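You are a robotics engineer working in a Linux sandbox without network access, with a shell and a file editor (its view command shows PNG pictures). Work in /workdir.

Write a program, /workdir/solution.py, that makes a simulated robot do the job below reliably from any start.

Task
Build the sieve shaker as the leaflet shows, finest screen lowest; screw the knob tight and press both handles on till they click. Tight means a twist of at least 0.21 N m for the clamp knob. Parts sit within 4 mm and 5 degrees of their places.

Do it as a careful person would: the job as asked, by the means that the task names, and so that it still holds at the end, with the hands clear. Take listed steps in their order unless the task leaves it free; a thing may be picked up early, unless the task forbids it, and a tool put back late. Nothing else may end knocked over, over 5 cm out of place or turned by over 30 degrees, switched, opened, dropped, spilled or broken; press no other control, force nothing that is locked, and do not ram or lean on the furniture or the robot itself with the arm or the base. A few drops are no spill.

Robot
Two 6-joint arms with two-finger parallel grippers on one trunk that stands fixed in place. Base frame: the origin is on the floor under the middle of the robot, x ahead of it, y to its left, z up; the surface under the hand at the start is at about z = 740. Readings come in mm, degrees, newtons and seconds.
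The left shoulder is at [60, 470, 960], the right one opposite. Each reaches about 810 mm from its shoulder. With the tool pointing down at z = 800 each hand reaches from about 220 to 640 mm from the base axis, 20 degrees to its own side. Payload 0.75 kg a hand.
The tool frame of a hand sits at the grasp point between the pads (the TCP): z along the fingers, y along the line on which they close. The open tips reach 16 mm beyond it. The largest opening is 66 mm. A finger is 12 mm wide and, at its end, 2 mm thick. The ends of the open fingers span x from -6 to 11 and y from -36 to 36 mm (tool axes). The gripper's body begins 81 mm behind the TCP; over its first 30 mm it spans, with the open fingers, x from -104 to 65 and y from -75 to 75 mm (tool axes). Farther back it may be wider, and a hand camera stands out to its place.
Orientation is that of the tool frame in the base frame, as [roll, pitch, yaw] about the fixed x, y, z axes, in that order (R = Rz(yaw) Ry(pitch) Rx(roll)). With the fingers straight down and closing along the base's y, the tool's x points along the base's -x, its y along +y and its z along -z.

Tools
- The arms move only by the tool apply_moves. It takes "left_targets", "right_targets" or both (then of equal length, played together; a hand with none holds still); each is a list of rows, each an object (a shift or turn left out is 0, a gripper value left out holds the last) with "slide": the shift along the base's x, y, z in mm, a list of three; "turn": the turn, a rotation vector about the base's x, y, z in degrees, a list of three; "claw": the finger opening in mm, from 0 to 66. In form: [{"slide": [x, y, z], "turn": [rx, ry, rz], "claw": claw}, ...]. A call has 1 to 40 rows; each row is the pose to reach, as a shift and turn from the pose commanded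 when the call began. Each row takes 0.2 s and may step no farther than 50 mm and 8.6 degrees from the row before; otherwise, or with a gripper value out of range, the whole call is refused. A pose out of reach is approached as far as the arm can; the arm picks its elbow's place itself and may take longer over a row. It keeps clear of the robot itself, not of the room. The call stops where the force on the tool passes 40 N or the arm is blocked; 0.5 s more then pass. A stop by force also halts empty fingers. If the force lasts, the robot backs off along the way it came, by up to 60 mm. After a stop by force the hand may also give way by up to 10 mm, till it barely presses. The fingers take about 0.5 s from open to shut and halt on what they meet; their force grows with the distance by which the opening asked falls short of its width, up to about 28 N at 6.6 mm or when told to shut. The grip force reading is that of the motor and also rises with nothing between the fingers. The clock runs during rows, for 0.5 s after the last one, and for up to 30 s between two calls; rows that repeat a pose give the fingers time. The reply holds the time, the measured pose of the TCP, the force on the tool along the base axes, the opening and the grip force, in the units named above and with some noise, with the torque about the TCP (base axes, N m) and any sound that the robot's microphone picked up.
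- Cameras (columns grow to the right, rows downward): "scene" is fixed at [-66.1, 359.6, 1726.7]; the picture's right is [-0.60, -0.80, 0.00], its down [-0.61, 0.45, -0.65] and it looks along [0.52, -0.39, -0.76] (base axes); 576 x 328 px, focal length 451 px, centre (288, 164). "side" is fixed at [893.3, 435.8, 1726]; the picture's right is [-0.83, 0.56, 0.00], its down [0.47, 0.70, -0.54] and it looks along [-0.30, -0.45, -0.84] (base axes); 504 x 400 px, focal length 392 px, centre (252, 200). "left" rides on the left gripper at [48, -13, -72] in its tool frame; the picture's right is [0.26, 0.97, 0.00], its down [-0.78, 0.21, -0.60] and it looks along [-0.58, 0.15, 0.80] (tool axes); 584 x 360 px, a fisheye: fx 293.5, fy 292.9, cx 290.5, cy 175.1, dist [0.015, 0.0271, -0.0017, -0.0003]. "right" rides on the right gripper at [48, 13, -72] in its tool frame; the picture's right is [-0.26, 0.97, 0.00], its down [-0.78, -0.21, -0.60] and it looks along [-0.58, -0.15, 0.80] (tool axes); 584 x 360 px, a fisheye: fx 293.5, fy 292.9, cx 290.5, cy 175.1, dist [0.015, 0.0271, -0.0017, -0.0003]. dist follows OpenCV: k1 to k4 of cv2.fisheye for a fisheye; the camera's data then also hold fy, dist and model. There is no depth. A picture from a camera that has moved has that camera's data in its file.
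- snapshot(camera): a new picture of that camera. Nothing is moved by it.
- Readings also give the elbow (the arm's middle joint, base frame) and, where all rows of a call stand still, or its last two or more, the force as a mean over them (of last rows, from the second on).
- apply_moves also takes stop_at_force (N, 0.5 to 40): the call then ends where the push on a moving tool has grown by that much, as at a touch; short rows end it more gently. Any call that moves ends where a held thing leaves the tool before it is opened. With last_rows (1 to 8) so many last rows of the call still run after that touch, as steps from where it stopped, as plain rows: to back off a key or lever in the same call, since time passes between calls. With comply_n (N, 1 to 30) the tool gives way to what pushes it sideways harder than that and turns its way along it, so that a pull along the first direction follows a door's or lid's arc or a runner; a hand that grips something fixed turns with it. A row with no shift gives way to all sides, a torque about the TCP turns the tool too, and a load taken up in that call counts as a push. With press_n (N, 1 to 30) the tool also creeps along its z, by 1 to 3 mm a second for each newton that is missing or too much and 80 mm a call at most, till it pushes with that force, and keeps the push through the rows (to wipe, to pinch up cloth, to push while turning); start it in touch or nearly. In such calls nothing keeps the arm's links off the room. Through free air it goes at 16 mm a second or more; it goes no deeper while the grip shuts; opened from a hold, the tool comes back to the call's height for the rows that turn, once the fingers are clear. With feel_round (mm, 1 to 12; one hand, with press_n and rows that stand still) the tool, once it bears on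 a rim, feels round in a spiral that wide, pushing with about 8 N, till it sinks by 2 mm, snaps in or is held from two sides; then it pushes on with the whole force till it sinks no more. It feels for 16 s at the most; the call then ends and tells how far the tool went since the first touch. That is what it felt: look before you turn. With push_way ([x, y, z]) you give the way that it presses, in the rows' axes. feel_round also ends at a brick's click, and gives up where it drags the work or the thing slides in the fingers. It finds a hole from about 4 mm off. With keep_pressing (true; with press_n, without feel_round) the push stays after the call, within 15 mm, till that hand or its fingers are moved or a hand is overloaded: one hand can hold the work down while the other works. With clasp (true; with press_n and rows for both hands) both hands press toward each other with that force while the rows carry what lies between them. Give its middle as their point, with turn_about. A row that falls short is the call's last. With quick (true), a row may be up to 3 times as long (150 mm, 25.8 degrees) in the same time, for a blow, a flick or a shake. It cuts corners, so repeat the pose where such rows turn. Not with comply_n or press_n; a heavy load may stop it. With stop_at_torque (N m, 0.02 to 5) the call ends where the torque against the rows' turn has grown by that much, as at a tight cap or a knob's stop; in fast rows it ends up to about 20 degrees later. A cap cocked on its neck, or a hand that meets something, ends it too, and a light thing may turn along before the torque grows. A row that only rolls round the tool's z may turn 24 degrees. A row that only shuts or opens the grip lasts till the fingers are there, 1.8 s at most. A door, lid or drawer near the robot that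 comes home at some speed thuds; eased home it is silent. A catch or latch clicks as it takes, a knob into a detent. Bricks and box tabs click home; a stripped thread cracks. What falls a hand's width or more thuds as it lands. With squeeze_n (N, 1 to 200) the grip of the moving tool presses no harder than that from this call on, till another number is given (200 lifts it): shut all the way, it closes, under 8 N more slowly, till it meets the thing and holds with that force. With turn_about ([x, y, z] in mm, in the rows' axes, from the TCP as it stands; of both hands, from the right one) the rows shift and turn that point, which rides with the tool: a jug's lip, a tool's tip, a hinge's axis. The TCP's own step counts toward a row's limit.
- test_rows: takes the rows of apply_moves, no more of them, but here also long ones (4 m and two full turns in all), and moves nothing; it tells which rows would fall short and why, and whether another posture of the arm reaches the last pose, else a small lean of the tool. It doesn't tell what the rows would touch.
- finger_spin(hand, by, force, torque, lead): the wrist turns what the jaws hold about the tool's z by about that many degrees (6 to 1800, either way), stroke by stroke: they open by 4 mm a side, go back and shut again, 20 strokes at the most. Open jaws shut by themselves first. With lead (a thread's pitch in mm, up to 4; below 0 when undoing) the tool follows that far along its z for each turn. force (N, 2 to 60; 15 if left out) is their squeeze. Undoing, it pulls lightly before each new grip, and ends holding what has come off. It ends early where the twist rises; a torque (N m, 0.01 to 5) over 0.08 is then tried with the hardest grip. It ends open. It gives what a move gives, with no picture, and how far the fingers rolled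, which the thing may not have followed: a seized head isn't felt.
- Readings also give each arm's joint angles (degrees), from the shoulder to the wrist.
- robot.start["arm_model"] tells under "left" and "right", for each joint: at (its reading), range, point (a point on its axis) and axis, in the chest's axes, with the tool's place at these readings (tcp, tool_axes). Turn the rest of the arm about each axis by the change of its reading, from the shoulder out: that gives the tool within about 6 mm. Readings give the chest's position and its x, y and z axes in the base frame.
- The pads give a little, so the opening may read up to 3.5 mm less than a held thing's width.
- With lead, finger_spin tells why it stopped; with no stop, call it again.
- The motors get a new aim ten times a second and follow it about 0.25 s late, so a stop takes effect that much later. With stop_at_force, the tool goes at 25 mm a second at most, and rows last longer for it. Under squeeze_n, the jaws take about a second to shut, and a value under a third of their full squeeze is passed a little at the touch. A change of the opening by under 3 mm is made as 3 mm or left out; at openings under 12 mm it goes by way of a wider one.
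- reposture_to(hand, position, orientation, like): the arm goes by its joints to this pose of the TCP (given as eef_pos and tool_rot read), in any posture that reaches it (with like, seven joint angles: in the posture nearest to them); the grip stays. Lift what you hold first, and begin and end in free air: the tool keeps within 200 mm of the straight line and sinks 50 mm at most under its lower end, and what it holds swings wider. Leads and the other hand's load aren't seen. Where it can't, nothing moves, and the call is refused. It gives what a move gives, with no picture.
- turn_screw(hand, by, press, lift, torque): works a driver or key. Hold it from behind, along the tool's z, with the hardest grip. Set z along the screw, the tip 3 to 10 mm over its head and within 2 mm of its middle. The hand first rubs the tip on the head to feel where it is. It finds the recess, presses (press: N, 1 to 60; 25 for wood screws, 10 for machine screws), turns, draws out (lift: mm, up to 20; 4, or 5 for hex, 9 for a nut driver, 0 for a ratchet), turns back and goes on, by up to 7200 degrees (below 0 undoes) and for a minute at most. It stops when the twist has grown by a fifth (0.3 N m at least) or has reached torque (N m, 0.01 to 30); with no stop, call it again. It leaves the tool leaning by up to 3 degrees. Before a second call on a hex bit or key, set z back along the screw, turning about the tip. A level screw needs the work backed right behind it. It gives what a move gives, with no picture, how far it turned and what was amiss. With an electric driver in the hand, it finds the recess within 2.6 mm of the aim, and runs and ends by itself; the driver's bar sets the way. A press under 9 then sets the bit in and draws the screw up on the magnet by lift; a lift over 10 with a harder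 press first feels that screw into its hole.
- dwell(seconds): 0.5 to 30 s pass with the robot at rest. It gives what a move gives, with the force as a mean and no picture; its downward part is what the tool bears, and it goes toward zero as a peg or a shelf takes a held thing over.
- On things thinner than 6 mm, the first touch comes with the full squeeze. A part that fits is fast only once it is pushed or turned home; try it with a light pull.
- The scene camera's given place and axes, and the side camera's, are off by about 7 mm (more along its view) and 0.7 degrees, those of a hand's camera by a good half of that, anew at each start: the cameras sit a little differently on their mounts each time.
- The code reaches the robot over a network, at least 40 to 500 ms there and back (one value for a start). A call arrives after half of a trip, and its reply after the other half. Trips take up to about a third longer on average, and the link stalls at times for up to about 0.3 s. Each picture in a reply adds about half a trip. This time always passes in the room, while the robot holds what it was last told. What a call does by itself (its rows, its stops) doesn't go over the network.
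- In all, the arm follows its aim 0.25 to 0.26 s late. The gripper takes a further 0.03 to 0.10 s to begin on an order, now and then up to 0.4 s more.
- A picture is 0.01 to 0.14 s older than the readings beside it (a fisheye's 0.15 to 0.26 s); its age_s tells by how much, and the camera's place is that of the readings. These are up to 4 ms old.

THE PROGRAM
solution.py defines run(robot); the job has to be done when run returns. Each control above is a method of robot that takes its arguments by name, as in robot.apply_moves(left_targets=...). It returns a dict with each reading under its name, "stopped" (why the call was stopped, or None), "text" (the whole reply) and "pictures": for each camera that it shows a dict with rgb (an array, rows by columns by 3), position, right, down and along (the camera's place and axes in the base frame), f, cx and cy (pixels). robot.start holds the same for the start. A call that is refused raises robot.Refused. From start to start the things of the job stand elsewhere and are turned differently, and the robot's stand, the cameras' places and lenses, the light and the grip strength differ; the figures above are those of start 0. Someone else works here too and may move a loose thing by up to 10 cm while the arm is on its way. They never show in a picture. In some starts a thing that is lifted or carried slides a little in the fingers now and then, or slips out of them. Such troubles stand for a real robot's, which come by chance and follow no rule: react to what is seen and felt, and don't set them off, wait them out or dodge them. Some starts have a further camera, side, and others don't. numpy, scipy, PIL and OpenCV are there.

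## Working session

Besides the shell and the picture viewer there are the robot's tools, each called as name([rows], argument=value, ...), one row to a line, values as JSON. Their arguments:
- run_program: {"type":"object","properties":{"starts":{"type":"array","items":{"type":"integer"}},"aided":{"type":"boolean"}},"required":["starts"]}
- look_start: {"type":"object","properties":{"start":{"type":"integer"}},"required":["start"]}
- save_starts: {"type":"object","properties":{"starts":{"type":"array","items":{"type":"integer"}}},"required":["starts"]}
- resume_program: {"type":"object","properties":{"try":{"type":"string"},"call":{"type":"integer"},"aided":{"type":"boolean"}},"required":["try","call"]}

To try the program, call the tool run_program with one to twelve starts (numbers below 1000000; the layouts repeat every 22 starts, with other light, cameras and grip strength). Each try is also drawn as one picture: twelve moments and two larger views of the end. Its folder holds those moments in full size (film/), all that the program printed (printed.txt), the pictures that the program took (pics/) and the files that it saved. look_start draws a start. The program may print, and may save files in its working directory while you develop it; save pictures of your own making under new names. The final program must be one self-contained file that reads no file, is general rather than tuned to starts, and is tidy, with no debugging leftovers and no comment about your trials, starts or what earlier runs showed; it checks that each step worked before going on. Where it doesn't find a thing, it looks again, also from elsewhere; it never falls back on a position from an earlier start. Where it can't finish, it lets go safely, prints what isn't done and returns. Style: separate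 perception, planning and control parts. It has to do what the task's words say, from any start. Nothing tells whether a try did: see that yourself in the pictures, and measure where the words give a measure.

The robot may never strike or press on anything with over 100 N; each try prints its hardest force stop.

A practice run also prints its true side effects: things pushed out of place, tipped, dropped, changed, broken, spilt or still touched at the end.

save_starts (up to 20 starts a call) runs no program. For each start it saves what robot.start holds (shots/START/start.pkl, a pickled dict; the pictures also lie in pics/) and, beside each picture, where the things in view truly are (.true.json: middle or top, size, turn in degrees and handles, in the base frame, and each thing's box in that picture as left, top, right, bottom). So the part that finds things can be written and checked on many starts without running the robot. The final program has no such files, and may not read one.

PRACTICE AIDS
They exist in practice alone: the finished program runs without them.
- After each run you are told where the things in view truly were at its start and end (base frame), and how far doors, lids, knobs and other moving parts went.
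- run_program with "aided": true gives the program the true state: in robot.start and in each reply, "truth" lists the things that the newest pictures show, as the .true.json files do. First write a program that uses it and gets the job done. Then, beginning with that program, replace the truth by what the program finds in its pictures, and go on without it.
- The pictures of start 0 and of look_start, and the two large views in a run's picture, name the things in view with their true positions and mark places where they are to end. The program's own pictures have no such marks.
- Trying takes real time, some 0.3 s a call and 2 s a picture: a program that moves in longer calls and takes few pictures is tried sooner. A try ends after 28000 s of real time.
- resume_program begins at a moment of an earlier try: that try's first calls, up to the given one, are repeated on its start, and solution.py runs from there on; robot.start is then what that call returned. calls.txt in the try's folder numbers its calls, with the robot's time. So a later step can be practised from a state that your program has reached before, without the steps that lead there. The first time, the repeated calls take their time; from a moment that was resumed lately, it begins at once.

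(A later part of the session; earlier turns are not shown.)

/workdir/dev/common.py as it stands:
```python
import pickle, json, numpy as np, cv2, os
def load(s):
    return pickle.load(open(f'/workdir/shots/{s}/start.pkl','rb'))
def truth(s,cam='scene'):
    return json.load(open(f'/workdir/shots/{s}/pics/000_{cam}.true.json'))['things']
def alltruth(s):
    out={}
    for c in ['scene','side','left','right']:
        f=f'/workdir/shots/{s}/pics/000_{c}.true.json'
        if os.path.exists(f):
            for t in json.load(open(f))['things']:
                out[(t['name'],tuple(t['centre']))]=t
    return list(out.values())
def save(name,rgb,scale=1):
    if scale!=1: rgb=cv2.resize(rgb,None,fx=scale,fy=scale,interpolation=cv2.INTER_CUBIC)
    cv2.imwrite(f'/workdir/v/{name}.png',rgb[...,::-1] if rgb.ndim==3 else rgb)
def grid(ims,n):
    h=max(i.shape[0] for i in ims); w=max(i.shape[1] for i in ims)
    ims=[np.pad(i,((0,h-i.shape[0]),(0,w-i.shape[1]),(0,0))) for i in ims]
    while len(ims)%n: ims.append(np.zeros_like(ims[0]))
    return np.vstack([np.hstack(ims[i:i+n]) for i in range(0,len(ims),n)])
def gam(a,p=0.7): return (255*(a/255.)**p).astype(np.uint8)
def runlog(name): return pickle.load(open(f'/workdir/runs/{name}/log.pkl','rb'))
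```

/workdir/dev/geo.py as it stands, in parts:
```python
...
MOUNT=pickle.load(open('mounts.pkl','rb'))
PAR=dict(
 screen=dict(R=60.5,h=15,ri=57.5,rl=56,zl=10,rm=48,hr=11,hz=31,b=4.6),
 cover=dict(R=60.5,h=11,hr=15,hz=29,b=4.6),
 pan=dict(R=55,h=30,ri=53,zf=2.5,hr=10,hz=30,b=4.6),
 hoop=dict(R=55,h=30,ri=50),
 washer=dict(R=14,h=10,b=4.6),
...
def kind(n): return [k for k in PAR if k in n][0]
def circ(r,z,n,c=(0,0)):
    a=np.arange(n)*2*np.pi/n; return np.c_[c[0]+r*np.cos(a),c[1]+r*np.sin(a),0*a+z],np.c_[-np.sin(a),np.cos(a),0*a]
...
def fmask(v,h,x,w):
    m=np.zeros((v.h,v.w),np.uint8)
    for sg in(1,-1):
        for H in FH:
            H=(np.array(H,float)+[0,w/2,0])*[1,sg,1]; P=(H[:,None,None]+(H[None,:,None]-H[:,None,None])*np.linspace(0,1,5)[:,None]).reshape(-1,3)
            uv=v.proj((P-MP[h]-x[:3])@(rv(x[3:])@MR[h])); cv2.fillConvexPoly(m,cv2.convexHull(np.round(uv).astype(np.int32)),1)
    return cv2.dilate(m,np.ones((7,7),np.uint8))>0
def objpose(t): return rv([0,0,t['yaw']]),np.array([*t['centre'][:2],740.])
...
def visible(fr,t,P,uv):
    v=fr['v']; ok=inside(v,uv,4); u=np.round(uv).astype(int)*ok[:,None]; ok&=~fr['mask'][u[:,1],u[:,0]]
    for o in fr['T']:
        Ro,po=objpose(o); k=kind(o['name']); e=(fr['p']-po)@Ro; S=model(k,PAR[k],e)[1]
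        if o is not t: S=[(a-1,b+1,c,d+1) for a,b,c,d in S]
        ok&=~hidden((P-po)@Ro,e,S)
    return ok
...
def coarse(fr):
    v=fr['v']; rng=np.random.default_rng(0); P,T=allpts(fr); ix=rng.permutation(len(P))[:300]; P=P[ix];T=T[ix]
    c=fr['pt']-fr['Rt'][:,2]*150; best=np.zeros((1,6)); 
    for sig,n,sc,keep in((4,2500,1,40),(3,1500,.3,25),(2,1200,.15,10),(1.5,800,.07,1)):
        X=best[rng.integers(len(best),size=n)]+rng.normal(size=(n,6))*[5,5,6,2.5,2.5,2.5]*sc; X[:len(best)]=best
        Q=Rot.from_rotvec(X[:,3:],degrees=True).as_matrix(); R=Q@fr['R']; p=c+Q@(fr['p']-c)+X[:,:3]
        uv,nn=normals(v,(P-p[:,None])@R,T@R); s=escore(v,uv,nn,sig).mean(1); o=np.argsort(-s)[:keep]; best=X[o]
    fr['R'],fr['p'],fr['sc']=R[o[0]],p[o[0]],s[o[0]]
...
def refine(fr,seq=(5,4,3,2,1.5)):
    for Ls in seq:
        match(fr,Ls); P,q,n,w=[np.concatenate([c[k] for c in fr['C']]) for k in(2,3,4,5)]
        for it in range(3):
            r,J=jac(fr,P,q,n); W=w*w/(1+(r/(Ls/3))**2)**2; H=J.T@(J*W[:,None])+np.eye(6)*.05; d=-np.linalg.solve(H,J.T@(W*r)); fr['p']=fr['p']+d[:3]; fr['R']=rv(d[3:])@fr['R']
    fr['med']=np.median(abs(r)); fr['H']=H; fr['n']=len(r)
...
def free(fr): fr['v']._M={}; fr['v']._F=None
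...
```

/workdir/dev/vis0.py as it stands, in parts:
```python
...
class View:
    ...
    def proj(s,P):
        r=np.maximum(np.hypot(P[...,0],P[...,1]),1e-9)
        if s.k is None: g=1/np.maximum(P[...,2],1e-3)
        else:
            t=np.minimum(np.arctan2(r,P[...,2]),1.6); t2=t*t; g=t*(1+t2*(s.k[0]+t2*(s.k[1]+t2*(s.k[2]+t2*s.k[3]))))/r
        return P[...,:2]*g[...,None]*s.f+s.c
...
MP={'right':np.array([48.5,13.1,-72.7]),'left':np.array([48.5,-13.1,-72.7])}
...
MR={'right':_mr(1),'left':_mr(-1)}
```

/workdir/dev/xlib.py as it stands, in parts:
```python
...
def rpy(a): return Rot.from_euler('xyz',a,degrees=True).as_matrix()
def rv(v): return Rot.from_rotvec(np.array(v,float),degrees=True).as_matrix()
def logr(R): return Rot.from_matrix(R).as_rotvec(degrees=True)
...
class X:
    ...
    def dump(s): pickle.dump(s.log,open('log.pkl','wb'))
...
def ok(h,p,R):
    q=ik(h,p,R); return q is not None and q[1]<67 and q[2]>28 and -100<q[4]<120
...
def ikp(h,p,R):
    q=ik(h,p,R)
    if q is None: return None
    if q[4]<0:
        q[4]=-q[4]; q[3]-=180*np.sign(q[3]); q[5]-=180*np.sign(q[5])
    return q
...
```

```bash
cd /workdir/dev; python3 -c "
from vis0 import *
import glob
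n=sorted(os.listdir('../runs'))[-1]; L=runlog(n); h='right'
Q=lambda r:ikp(h,np.array(r[h+'_eef_pos']),rpy(r[h+'_tool_rot']))
for r in L:
    if r['tag'] in('dwell',): print(r['t'],r[h+'_eef_pos'],r[h+'_tool_rot'],r[h+'_joint angles'],Q(r)-ikp(h,*r['cmd'][h]),r[h+'_mean force'])
q0=ikp(h,*L[4]['cmd'][h]); print(q0)
for j in range(6):
    A=[r for r in L if r['tag']=='j%d'%j]
    print('c',np.array([ikp(h,*r['cmd'][h])[j]-q0[j] for r in A])); print('q',np.array([Q(r)[j]-q0[j] for r in A]))
for r in L[-27:][::2]+L[-2:]: print(r['tag'],r['t'],np.array(r[h+'_eef_pos'])-r['cmd'][h][0],Q(r)-ikp(h,*r['cmd'][h]),r[h+'_force'],r['stopped'])
"
```

```text
8.0 [537.7, -192.7, 979.8] [-179.8, 36.5, -149.8] [30.2, 17.4, 0.0, 89.6, -0.3, 36.4, 0.2] [-0.05  0.53  0.6  -0.35  0.37  0.29] [-4.39, -2.38, 0.44]
9.6 [537.8, -192.5, 979.9] [-179.8, 36.6, -149.8] [30.2, 17.4, 0.0, 89.6, -0.3, 36.4, 0.2] [-0.03  0.52  0.64 -0.36  0.24  0.31] [-3.94, -2.15, 0.31]
11.1 [537.9, -192.4, 980.0] [-179.8, 36.6, -149.8] [30.2, 17.5, 0.0, 89.6, -0.3, 36.4, 0.2] [-0.03  0.54  0.59 -0.37  0.27  0.32] [-3.49, -2.03, 0.51]
[30.26 16.91 89.01 -0.   36.07 -0.  ]
c [ 0.1  0.2  0.3  0.4  0.5  0.4  0.3  0.2  0.1  0.  -0.1 -0.2 -0.3 -0.4 -0.3 -0.2 -0.1  0. ]
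q [-0.03  0.09  0.21  0.24  0.29  0.29  0.27  0.27  0.29  0.07  0.05  0.04 -0.09 -0.11 -0.11 -0.11 -0.1   0.  ]
c [ 0.3  0.6  0.9  1.2  1.5  1.2  0.9  0.6  0.3  0.  -0.3 -0.6 -0.9 -1.2 -0.9 -0.6 -0.3  0. ]
q [0.62 0.87 1.   1.51 1.67 1.67 1.69 1.7  1.69 1.65 1.59 1.34 1.09 0.77 0.72 0.71 0.74 0.74]
c [ 0.2  0.4  0.6  0.8  1.   0.8  0.6  0.4  0.2  0.  -0.2 -0.4 -0.6 -0.8 -0.6 -0.4 -0.2  0. ]
q [0.49 0.45 0.83 0.88 1.   0.95 0.98 0.98 0.95 0.69 0.74 0.65 0.34 0.3  0.25 0.3  0.24 0.26]
c [ 0.2  0.4  0.6  0.8  1.   0.8  0.6  0.4  0.2 -0.  -0.2 -0.4 -0.6 -0.8 -0.6 -0.4 -0.2 -0. ]
q [ 0.12  0.7   0.63  0.97  1.03  1.02  1.02  0.4   0.19  0.19 -0.4  -0.4  -0.8  -1.29 -1.16 -0.55 -0.49 -0.49]
c [ 0.2  0.4  0.6  0.8  1.   0.8  0.6  0.4  0.2 -0.  -0.2 -0.4 -0.6 -0.8 -0.6 -0.4 -0.2 -0. ]
q [ 0.13  0.35  0.33  0.81  0.78  0.78  0.77  0.68  0.68  0.13  0.13 -0.08 -0.21 -0.18 -0.18 -0.27 -0.15 -0.18]
c [ 0.2  0.4  0.6  0.8  1.   0.8  0.6  0.4  0.2  0.  -0.2 -0.4 -0.6 -0.8 -0.6 -0.4 -0.2  0. ]
q [-0.28  0.75  0.7   0.7   1.    0.99  0.52  0.31  0.31  0.08  0.08  0.08 -0.16 -0.15 -0.15 -0.18  0.02  0.02]
dn 93.9 [-0.8 -0.4 -6.7] [ 0.02  0.52  0.21 -0.08  0.07 -0.27] [2.4, 2.0, 2.2] None
dn 95.4 [-0.7 -0.1 -4. ] [ 0.01  0.42 -0.18  0.07  0.56 -0.24] [0.6, 0.1, 3.7] None
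dn 96.9 [-1.1 -0.6 -3.9] [-0.02  0.32 -0.04  0.11  0.52 -0.3 ] [0.9, 0.7, 4.3] None
dn 98.4 [-1.1 -0.4 -3.5] [ 0.01  0.28 -0.02  0.09  0.44 -0.26] [-0.3, 0.8, 4.1] None
dn 99.9 [-0.8 -0.4 -4.2] [-0.04  0.39 -0.04  0.28  0.36 -0.55] [1.0, 0.4, 3.8] None
dn 101.4 [-1.1 -0.6 -3.7] [-0.05  0.29 -0.    0.3   0.41 -0.57] [0.8, 1.1, 3.7] None
up 102.9 [ -1.8  -0.8 -11.1] [-0.02  0.93  0.32  0.26 -0.05 -0.52] [-2.5, -1.8, -0.2] None
up 104.4 [ -4.7  -2.5 -22.4] [-0.06  1.65  0.99  0.5  -0.14 -0.77] [-1.2, -0.8, -4.6] None
up 105.9 [ -3.9  -1.8 -24.3] [ 0.01  2.    0.69  0.18  0.11 -0.43] [0.9, -0.7, -6.9] None
up 107.4 [ -3.9  -1.8 -25. ] [ 0.01  1.97  0.88  0.18 -0.04 -0.42] [-0.2, 0.5, -7.2] None
up 108.9 [ -4.2  -1.9 -25.3] [ 0.02  1.81  1.21  0.16 -0.32 -0.4 ] [0.5, 0.1, -5.7] None
up 110.6 [ -3.3  -1.4 -24.8] [-0.06  1.91  0.9   0.5  -0.01 -0.82] [-0.3, 0.2, -5.8] None
sf 112.4 [-1.9 -0.3 16.6] [-0.02 -0.65 -3.32  0.44  6.17 -0.57] [3.3, 3.1, 1.7] stopped in row 1 (right hand): the force on the tool changed by as much as was asked; the commanded pose now lies on the row's line, as far along as the tool got
sf 116.8 [-0.3 -1.4 23.3] [-0.02 -2.41 -1.5  -0.67  4.61  0.81] [1.5, 0.5, 3.3] None
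sf 114.6 [-0.9 -1.8 23.7] [-0.06 -2.12 -1.96 -0.35  4.79  0.39] [1.5, 0.6, 3.0] None
sf 116.8 [-0.3 -1.4 23.3] [-0.02 -2.41 -1.5  -0.67  4.61  0.81] [1.5, 0.5, 3.3] None
```

```bash
cd /workdir/dev; cat > col.py <<'E'
from geo import *
F,P_=pickle.load(open('F2.pkl','rb')); PAR.update(P_)
G=[]
for s in range(3,40):
    st=load(s)
    for h in('left','right'):
        v=View(st['pictures'][h]); x=MOUNT[s,h]; Rt=rpy(st[h+'_tool_rot']); pt=np.array(st[h+'_eef_pos'])
        fr=dict(s=s,h=h,v=v,Rt=Rt,pt=pt,R=Rt@rv(x[3:])@MR[h],p=pt+Rt@(MP[h]+x[:3]),x=x,mask=fmask(v,h,x,66),T=[t for t in alltruth(s) if 'leaflet' not in t['name']])
        coarse(fr); refine(fr); free(fr); G.append(fr)
pickle.dump(G,open('G.pkl','wb'))
print(np.percentile([f['sc'] for f in G],[5,25,50]),np.percentile([np.linalg.norm(logr(f['R']@(f['Rt']@MR[f['h']]).T)) for f in G],[5,50,90,100]))
E
python3 col.py; cat > col2.py <<'E'
from geo import *
F,P_=pickle.load(open('F2.pkl','rb')); PAR.update(P_); G=pickle.load(open('G.pkl','rb'))
SK=dict(screen=[(53,8),(59,14.7),(8,30.5)],cover=[(25,9),(45,9),(10,28)],pan=[(25,2),(40,2)],hoop=[(52,29.5),(49.3,18),(55.1,15)],washer=[(9,9.7)],handle=[(6,71.7),(14,50),(13.5,20)],knob=[(8,28),(13,28)],base=[(30,18.4),(50,18.4)])
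S={}; TB=[]
for fr in F[::5]+G:
    if fr['sc']<.42: continue
    v=fr['v']; a=np.log(cv2.GaussianBlur(v.rgb.astype(np.float32),(0,0),1.)+4); f=np.dstack([a[...,1],a[...,0]-a[...,1],a[...,1]-a[...,2]])
    P=np.array([(x,y,740.) for x in range(330,700,9) for y in range(-600,400,9)]); uv=v.proj((P-fr['p'])@fr['R']); ok=visible(fr,None,P,uv)
    for t in fr['T']: ok&=np.hypot(*(P[:,:2]-t['centre'][:2]).T)>t['size'][0]/2+12
    if ok.sum()<100: continue
    u=np.round(uv[ok]).astype(int); tb=f[u[:,1],u[:,0]]; ref=np.median(tb,0); TB.append(ref); S.setdefault('table',[]).append((tb-ref)[::10])
    m=cv2.erode(fr['mask'].astype(np.uint8),np.ones((25,25),np.uint8))>0; m[200:]=0; S.setdefault('finger',[]).append((f[m]-ref)[::100])
    for t in fr['T']:
        k=kind(t['name']); P=np.vstack([circ(r,z,16)[0] for r,z in SK[k]])+objpose(t)[1]; uv=v.proj((P-fr['p'])@fr['R']); ok=visible(fr,t,P,uv)&(np.linalg.norm(P-fr['p'],axis=1)<450)
        u=np.round(uv[ok]).astype(int); S.setdefault(t['name'],[]).append(f[u[:,1],u[:,0]]-ref)
print('ref',np.percentile(TB,[0,5,50,95,100],axis=0).T)
im=np.full((900,1800,3),255,np.uint8); cols=[(120,120,120),(0,0,0),(255,128,0),(0,200,200),(0,0,255),(200,160,90),(230,220,0),(255,0,0),(0,180,0),(255,0,255),(90,0,150),(120,50,0)]
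for (k,A),c in zip(S.items(),cols):
    A=np.vstack(A); print('%-14s'%k,len(A),*np.percentile(A,[3,15,50,85,97],axis=0).T)
    for a in A[np.random.permutation(len(A))[:1200]]:
        cv2.circle(im,(int(350+a[1]*330),int(600-a[2]*330)),1,c,-1); cv2.circle(im,(int(1250+(a[1]+a[2])*250),int(500-a[0]*250)),1,c,-1)
    cv2.putText(im,k,(10,20+20*cols.index(c)),0,.6,c,2)
save('a',im,.8)
E
python3 col2.py
```

```text
[0.58 0.62 0.63] [1.31 3.27 5.56 8.39]
ref [[4.3  4.46 4.68 4.91 5.17]
 [0.06 0.09 0.14 0.17 0.19]
 [0.15 0.17 0.21 0.28 0.31]]
table          12203 [-0.45 -0.22 -0.    0.15  0.25] [-0.02 -0.01  0.    0.01  0.03] [-0.04 -0.02 -0.    0.03  0.08]
finger         17698 [-1.48 -1.13 -0.85 -0.62 -0.29] [-0.15 -0.13 -0.11 -0.07  0.02] [-0.16 -0.12 -0.06  0.06  0.18]
shaker base    841 [-0.29 -0.18 -0.01  0.14  0.23] [0.14 0.16 0.18 0.2  0.21] [0.15 0.19 0.24 0.29 0.32]
catch pan      1229 [0.03 0.2  0.33 0.43 0.56] [-0.15 -0.14 -0.14 -0.13 -0.12] [-0.15 -0.12 -0.1  -0.07 -0.03]
fine screen    193 [-0.24 -0.05  0.1   0.19  0.32] [-0.71 -0.68 -0.63 -0.49 -0.32] [-0.7  -0.67 -0.64 -0.56 -0.47]
wooden hoop    1174 [-0.45 -0.13  0.33  0.62  0.76] [-0.09 -0.02  0.05  0.1   0.15] [0.02 0.11 0.2  0.3  0.44]
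medium screen  602 [0.37 0.49 0.6  0.72 0.93] [-0.1  -0.06  0.02  0.07  0.09] [0.38 0.56 0.94 1.24 1.43]
coarse screen  1844 [-0.43 -0.27 -0.11  0.    0.11] [0.39 0.52 0.69 0.83 0.91] [-0.09 -0.06 -0.03  0.01  0.05]
shaker cover   799 [0.12 0.29 0.42 0.48 0.55] [-0.74 -0.72 -0.68 -0.63 -0.46] [0.22 0.27 0.31 0.33 0.35]
thick washer   860 [0.43 0.68 0.8  0.93 1.06] [-0.17 -0.16 -0.13 -0.11 -0.09] [-0.27 -0.25 -0.21 -0.17 -0.1 ]
clamp knob     1747 [-0.58 -0.38 -0.28 -0.19 -0.09] [-0.17 -0.16 -0.15 -0.14 -0.12] [-0.18 -0.18 -0.17 -0.14 -0.07]
wooden handle  4723 [-0.88 -0.61 -0.28 -0.02  0.13] [0.01 0.06 0.14 0.18 0.21] [0.01 0.05 0.13 0.21 0.26]
```

View /workdir/v/a.png

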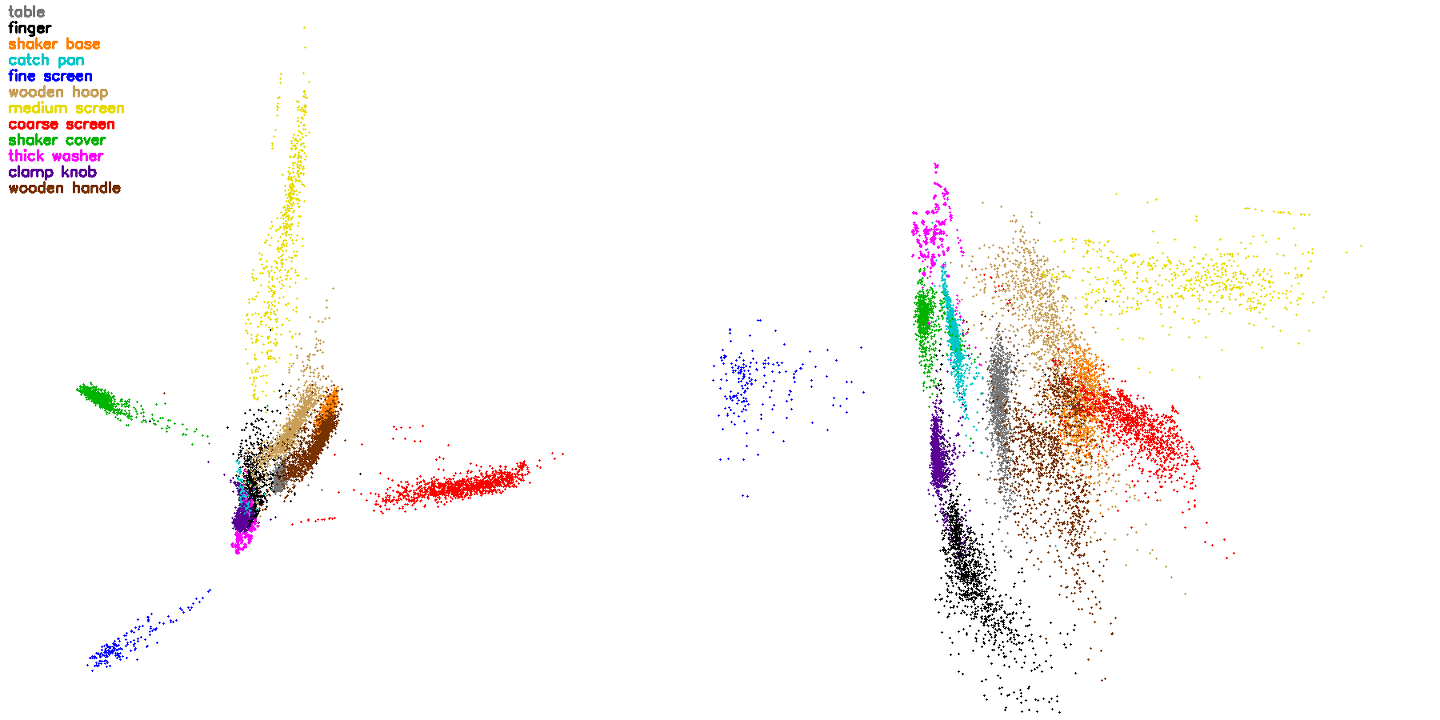

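```bash
cd /workdir; ls; ls dev runs; wc -l dev/*.py; cat dev/xlib.py
```

```text
dev
pics
runs
shots
solution.py
start0
v
dev:
D.pkl
F.pkl
F2.pkl
G.pkl
V.npy
col.py
col2.py
common.py
fing.py
fric.py
geo.py
geo2.py
kin.py
kin2.py
mounts.pkl
vis0.py
x1.py
xlib.py

runs:
003_start0
004_start0
005_start0
005_start1
005_start2
005_start3
006_start0
   11 dev/col.py
   23 dev/col2.py
   23 dev/common.py
   56 dev/fing.py
   13 dev/fric.py
  141 dev/geo.py
   11 dev/geo2.py
   26 dev/kin.py
   29 dev/kin2.py
   68 dev/vis0.py
   19 dev/x1.py
  109 dev/xlib.py
  529 total
import numpy as np, pickle, time, os
from scipy.spatial.transform import Rotation as Rot
def rpy(a): return Rot.from_euler('xyz',a,degrees=True).as_matrix()
def rv(v): return Rot.from_rotvec(np.array(v,float),degrees=True).as_matrix()
def logr(R): return Rot.from_matrix(R).as_rotvec(degrees=True)
DOWN=np.diag([-1.,1,-1])
def ori(yaw=0,lean=0,roll=0):
    # lean>0: fingers point forward
    return rv([0,0,yaw])@rv([0,-lean,0])@DOWN@rv([0,0,roll])
class X:
    def __init__(s,robot):
        s.r=robot; s.last=robot.start; s.log=[]
        s.cmd={h:s.pose(h) for h in('left','right')}
    def pose(s,h): return np.array(s.last[h+'_eef_pos'],float),rpy(s.last[h+'_tool_rot'])
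    def note(s,tag,r):
        s.last=r; d=dict(r); d['tag']=tag; d['cmd']=dict(s.cmd); s.log.append(d); return r
    def go(s,h,p=None,R=None,claw=None,step=30,astep=7,hold=2,tag='go',**kw):
        p0,R0=s.cmd[h]
        p=p0 if p is None else np.array(p,float); R=R0 if R is None else R
        d=p-p0; w=logr(R@R0.T)
        n=int(max(1,np.ceil(np.linalg.norm(d)/step),np.ceil(np.linalg.norm(w)/astep)))
        rows=[dict(slide=(d*min(1,k/n)).tolist(),turn=(w*min(1,k/n)).tolist()) for k in range(1,n+1+hold)]
        if claw is not None:
            for r in rows: r['claw']=claw
        t=time.time()
        r=s.r.apply_moves(**{h+'_targets':rows},**kw)
        s.cmd[h]=(p,R); s.note(tag,r)
        q,Q=s.pose(h)
        print(len(s.log)-1,tag,h,'t',r['t'],'cmd',p.round(1),'err',(q-p).round(1),logr(Q@R.T).round(1),'F',r[h+'_force'],'w',r[h+'_width'],r['stopped'],list(r.get('pictures',{})),'%.1fs'%(time.time()-t))
        return r
    def snap(s,c,tag='snap'):
        t=time.time()
        r=s.r.snapshot(camera=c); d=dict(r); d['tag']=tag; d['cmd']=dict(s.cmd); s.log.append(d)
        print(len(s.log)-1,tag,c,list(r.get('pictures',{})),'%.1fs'%(time.time()-t))
        return r
    def dump(s): pickle.dump(s.log,open('log.pkl','wb'))
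SH={'left':np.array([60,470,960.]),'right':np.array([60,-470,960.])}
UP,OFF,FORE,HAND=305.85,11.23,300.,199.7
def fk(h,q):
    q=[q[0],q[1],q[3],q[4],q[5],q[6]] if len(q)==7 else q
    s=-1 if h=='left' else 1
    R=rv([0,0,s*q[0]]); p=SH[h]+R@rv([0,q[1]+OFF,0])@[0,0,UP]
    R=R@rv([0,q[1]+q[2],0]); p=p+R@[0,0,FORE]
    R=R@rv([0,0,s*q[3]])@rv([0,q[4],0])@rv([0,0,s*q[5]])
    return p+R[:,2]*HAND,R
def ik(h,p,R):
    s=-1 if h=='left' else 1
    w=np.array(p)-R[:,2]*HAND-SH[h]; az=np.degrees(np.arctan2(w[1],w[0])); r=np.hypot(w[0],w[1]); d=np.hypot(r,w[2])
    c=(d*d-UP*UP-FORE*FORE)/(2*UP*FORE)
    if abs(c)>1: return None
    b=np.arccos(c); a=np.degrees(np.arctan2(r,w[2])-np.arctan2(FORE*np.sin(b),UP+FORE*c))
    q2=a-OFF; q3=np.degrees(b)+OFF
    M=(rv([0,0,az])@rv([0,q2+q3,0])).T@R
    q5=np.degrees(np.arccos(np.clip(M[2,2],-1,1))); q4=np.degrees(np.arctan2(M[1,2],M[0,2])); q6=np.degrees(np.arctan2(M[2,1],-M[2,0]))
    if abs(q4)>90: q4-=180*np.sign(q4); q5=-q5; q6-=180*np.sign(q6)
    return np.array([s*az,q2,q3,s*q4,q5,s*q6])
def az(h,p): return np.degrees(np.arctan2(p[1]-SH[h][1],p[0]-SH[h][0]))
def ok(h,p,R):
    q=ik(h,p,R); return q is not None and q[1]<67 and q[2]>28 and -100<q[4]<120
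def auto(h,p,lean=0,roll=0):
    while lean<90 and not ok(h,p,ori(az(h,p),lean,roll)): lean+=1
    return ori(az(h,p),lean,roll)
def ikp(h,p,R):
    q=ik(h,p,R)
    if q is None: return None
    if q[4]<0:
        q[4]=-q[4]; q[3]-=180*np.sign(q[3]); q[5]-=180*np.sign(q[5])
    return q
def good(q): return q is not None and -40<q[1]<66 and 32<q[2]<165 and 16<q[4]<115 and abs(q[3])<120 and abs(q[5])<165
def home(x,h):
    p,R=x.pose(h); R=ori(0,0)
    r=x.r.reposture_to(hand=h,position=p.tolist(),orientation=Rot.from_matrix(R).as_euler('xyz',degrees=True).tolist(),like=x.last[h+'_joint angles'])
    x.cmd[h]=(p,R); x.note('home',r); print('home',r['t'],x.pose(h)[0]-p,logr(x.pose(h)[1]@R.T))
def path(x,h,poses,claw=None,hold=2,tag='path',quiet=False,**kw):
    while poses:
        p0,R0=x.cmd[h]; part,poses=poses[:36],poses[36:]
        if not poses: part=part+[part[-1]]*hold
        rows=[dict(slide=(p-p0).tolist(),turn=logr(R@R0.T).tolist()) for p,R in part]
        if claw is not None:
            for r in rows: r['claw']=claw
        r=x.r.apply_moves(**{h+'_targets':rows},**kw); x.cmd[h]=part[-1]; x.note(tag,r); x.log[-1]['rows']=(h,part)
        odd=[l for l in r['text'].split('\n') if 'reach' in l or 'leant' in l or 'sound' in l or 'heard' in l]
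        if odd or r['stopped']: print(len(x.log)-1,tag,odd,r['stopped'])
    return r
def jgo(x,h,p,R,step=35,astep=7,**kw):
    p=np.array(p,float); p0,R0=x.cmd[h]; q0=ikp(h,p0,R0); q1=ikp(h,p,R)
    n=1
    while True:
        ps=[(p0,R0)]+[fk(h,q0+(q1-q0)*k/n) for k in range(1,n)]+[(p,R)]
        if all(np.linalg.norm(a[0]-b[0])<step and np.linalg.norm(logr(a[1]@b[1].T))<astep for a,b in zip(ps,ps[1:])) and abs(q1-q0).max()/n<10: break
        n+=1
    return path(x,h,ps[1:],**kw)
def line(x,h,p,R=None,step=30,astep=6,**kw):
    p0,R0=x.cmd[h]; R=R0 if R is None else R; d=np.array(p,float)-p0; w=logr(R@R0.T)
    n=int(max(1,np.ceil(np.linalg.norm(d)/step),np.ceil(np.linalg.norm(w)/astep)))
    return path(x,h,[(p0+d*k/n,rv(w*k/n)@R0) for k in range(1,n+1)],**kw)
def body(h):
    s=1 if h=='right' else -1
    B=[(0,y*36,12,6) for y in(-1,1)]+[(0,y*42,z,14) for y in(-1,1) for z in(-15,-40)]+[(0,y*48,-65,22) for y in(-1,1)]
    B+=[(0,y,-100,32) for y in(-55,-20,20,55)]+[(-87,0,-115,32),(53,13*s,-80,16),(0,0,-140,38),(0,0,-190,38)]
    return np.array(B,float)
def clear(h,p,R,things):
    B=body(h); P=B[:,:3]@R.T+p; m=(P[:,2]-B[:,3]-740).min()
    for t in things:
        c=t['centre']; cyl=[(t['size'][0]/2,t['foot_top_z'][1])] if 'base' not in t['name'] else [(5,935),(135,780)]
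        if 'leaflet' in t['name']: continue
        for r,z in cyl:
            m=min(m,(np.hypot(np.maximum(np.hypot(*(P[:,:2]-c[:2]).T)-r,0),np.maximum(P[:,2]-z,0))-B[:,3]).min())
    return min(m,(740-P[:,0]-B[:,3]+0.4*(P[:,2]-740)).min()+20)
```

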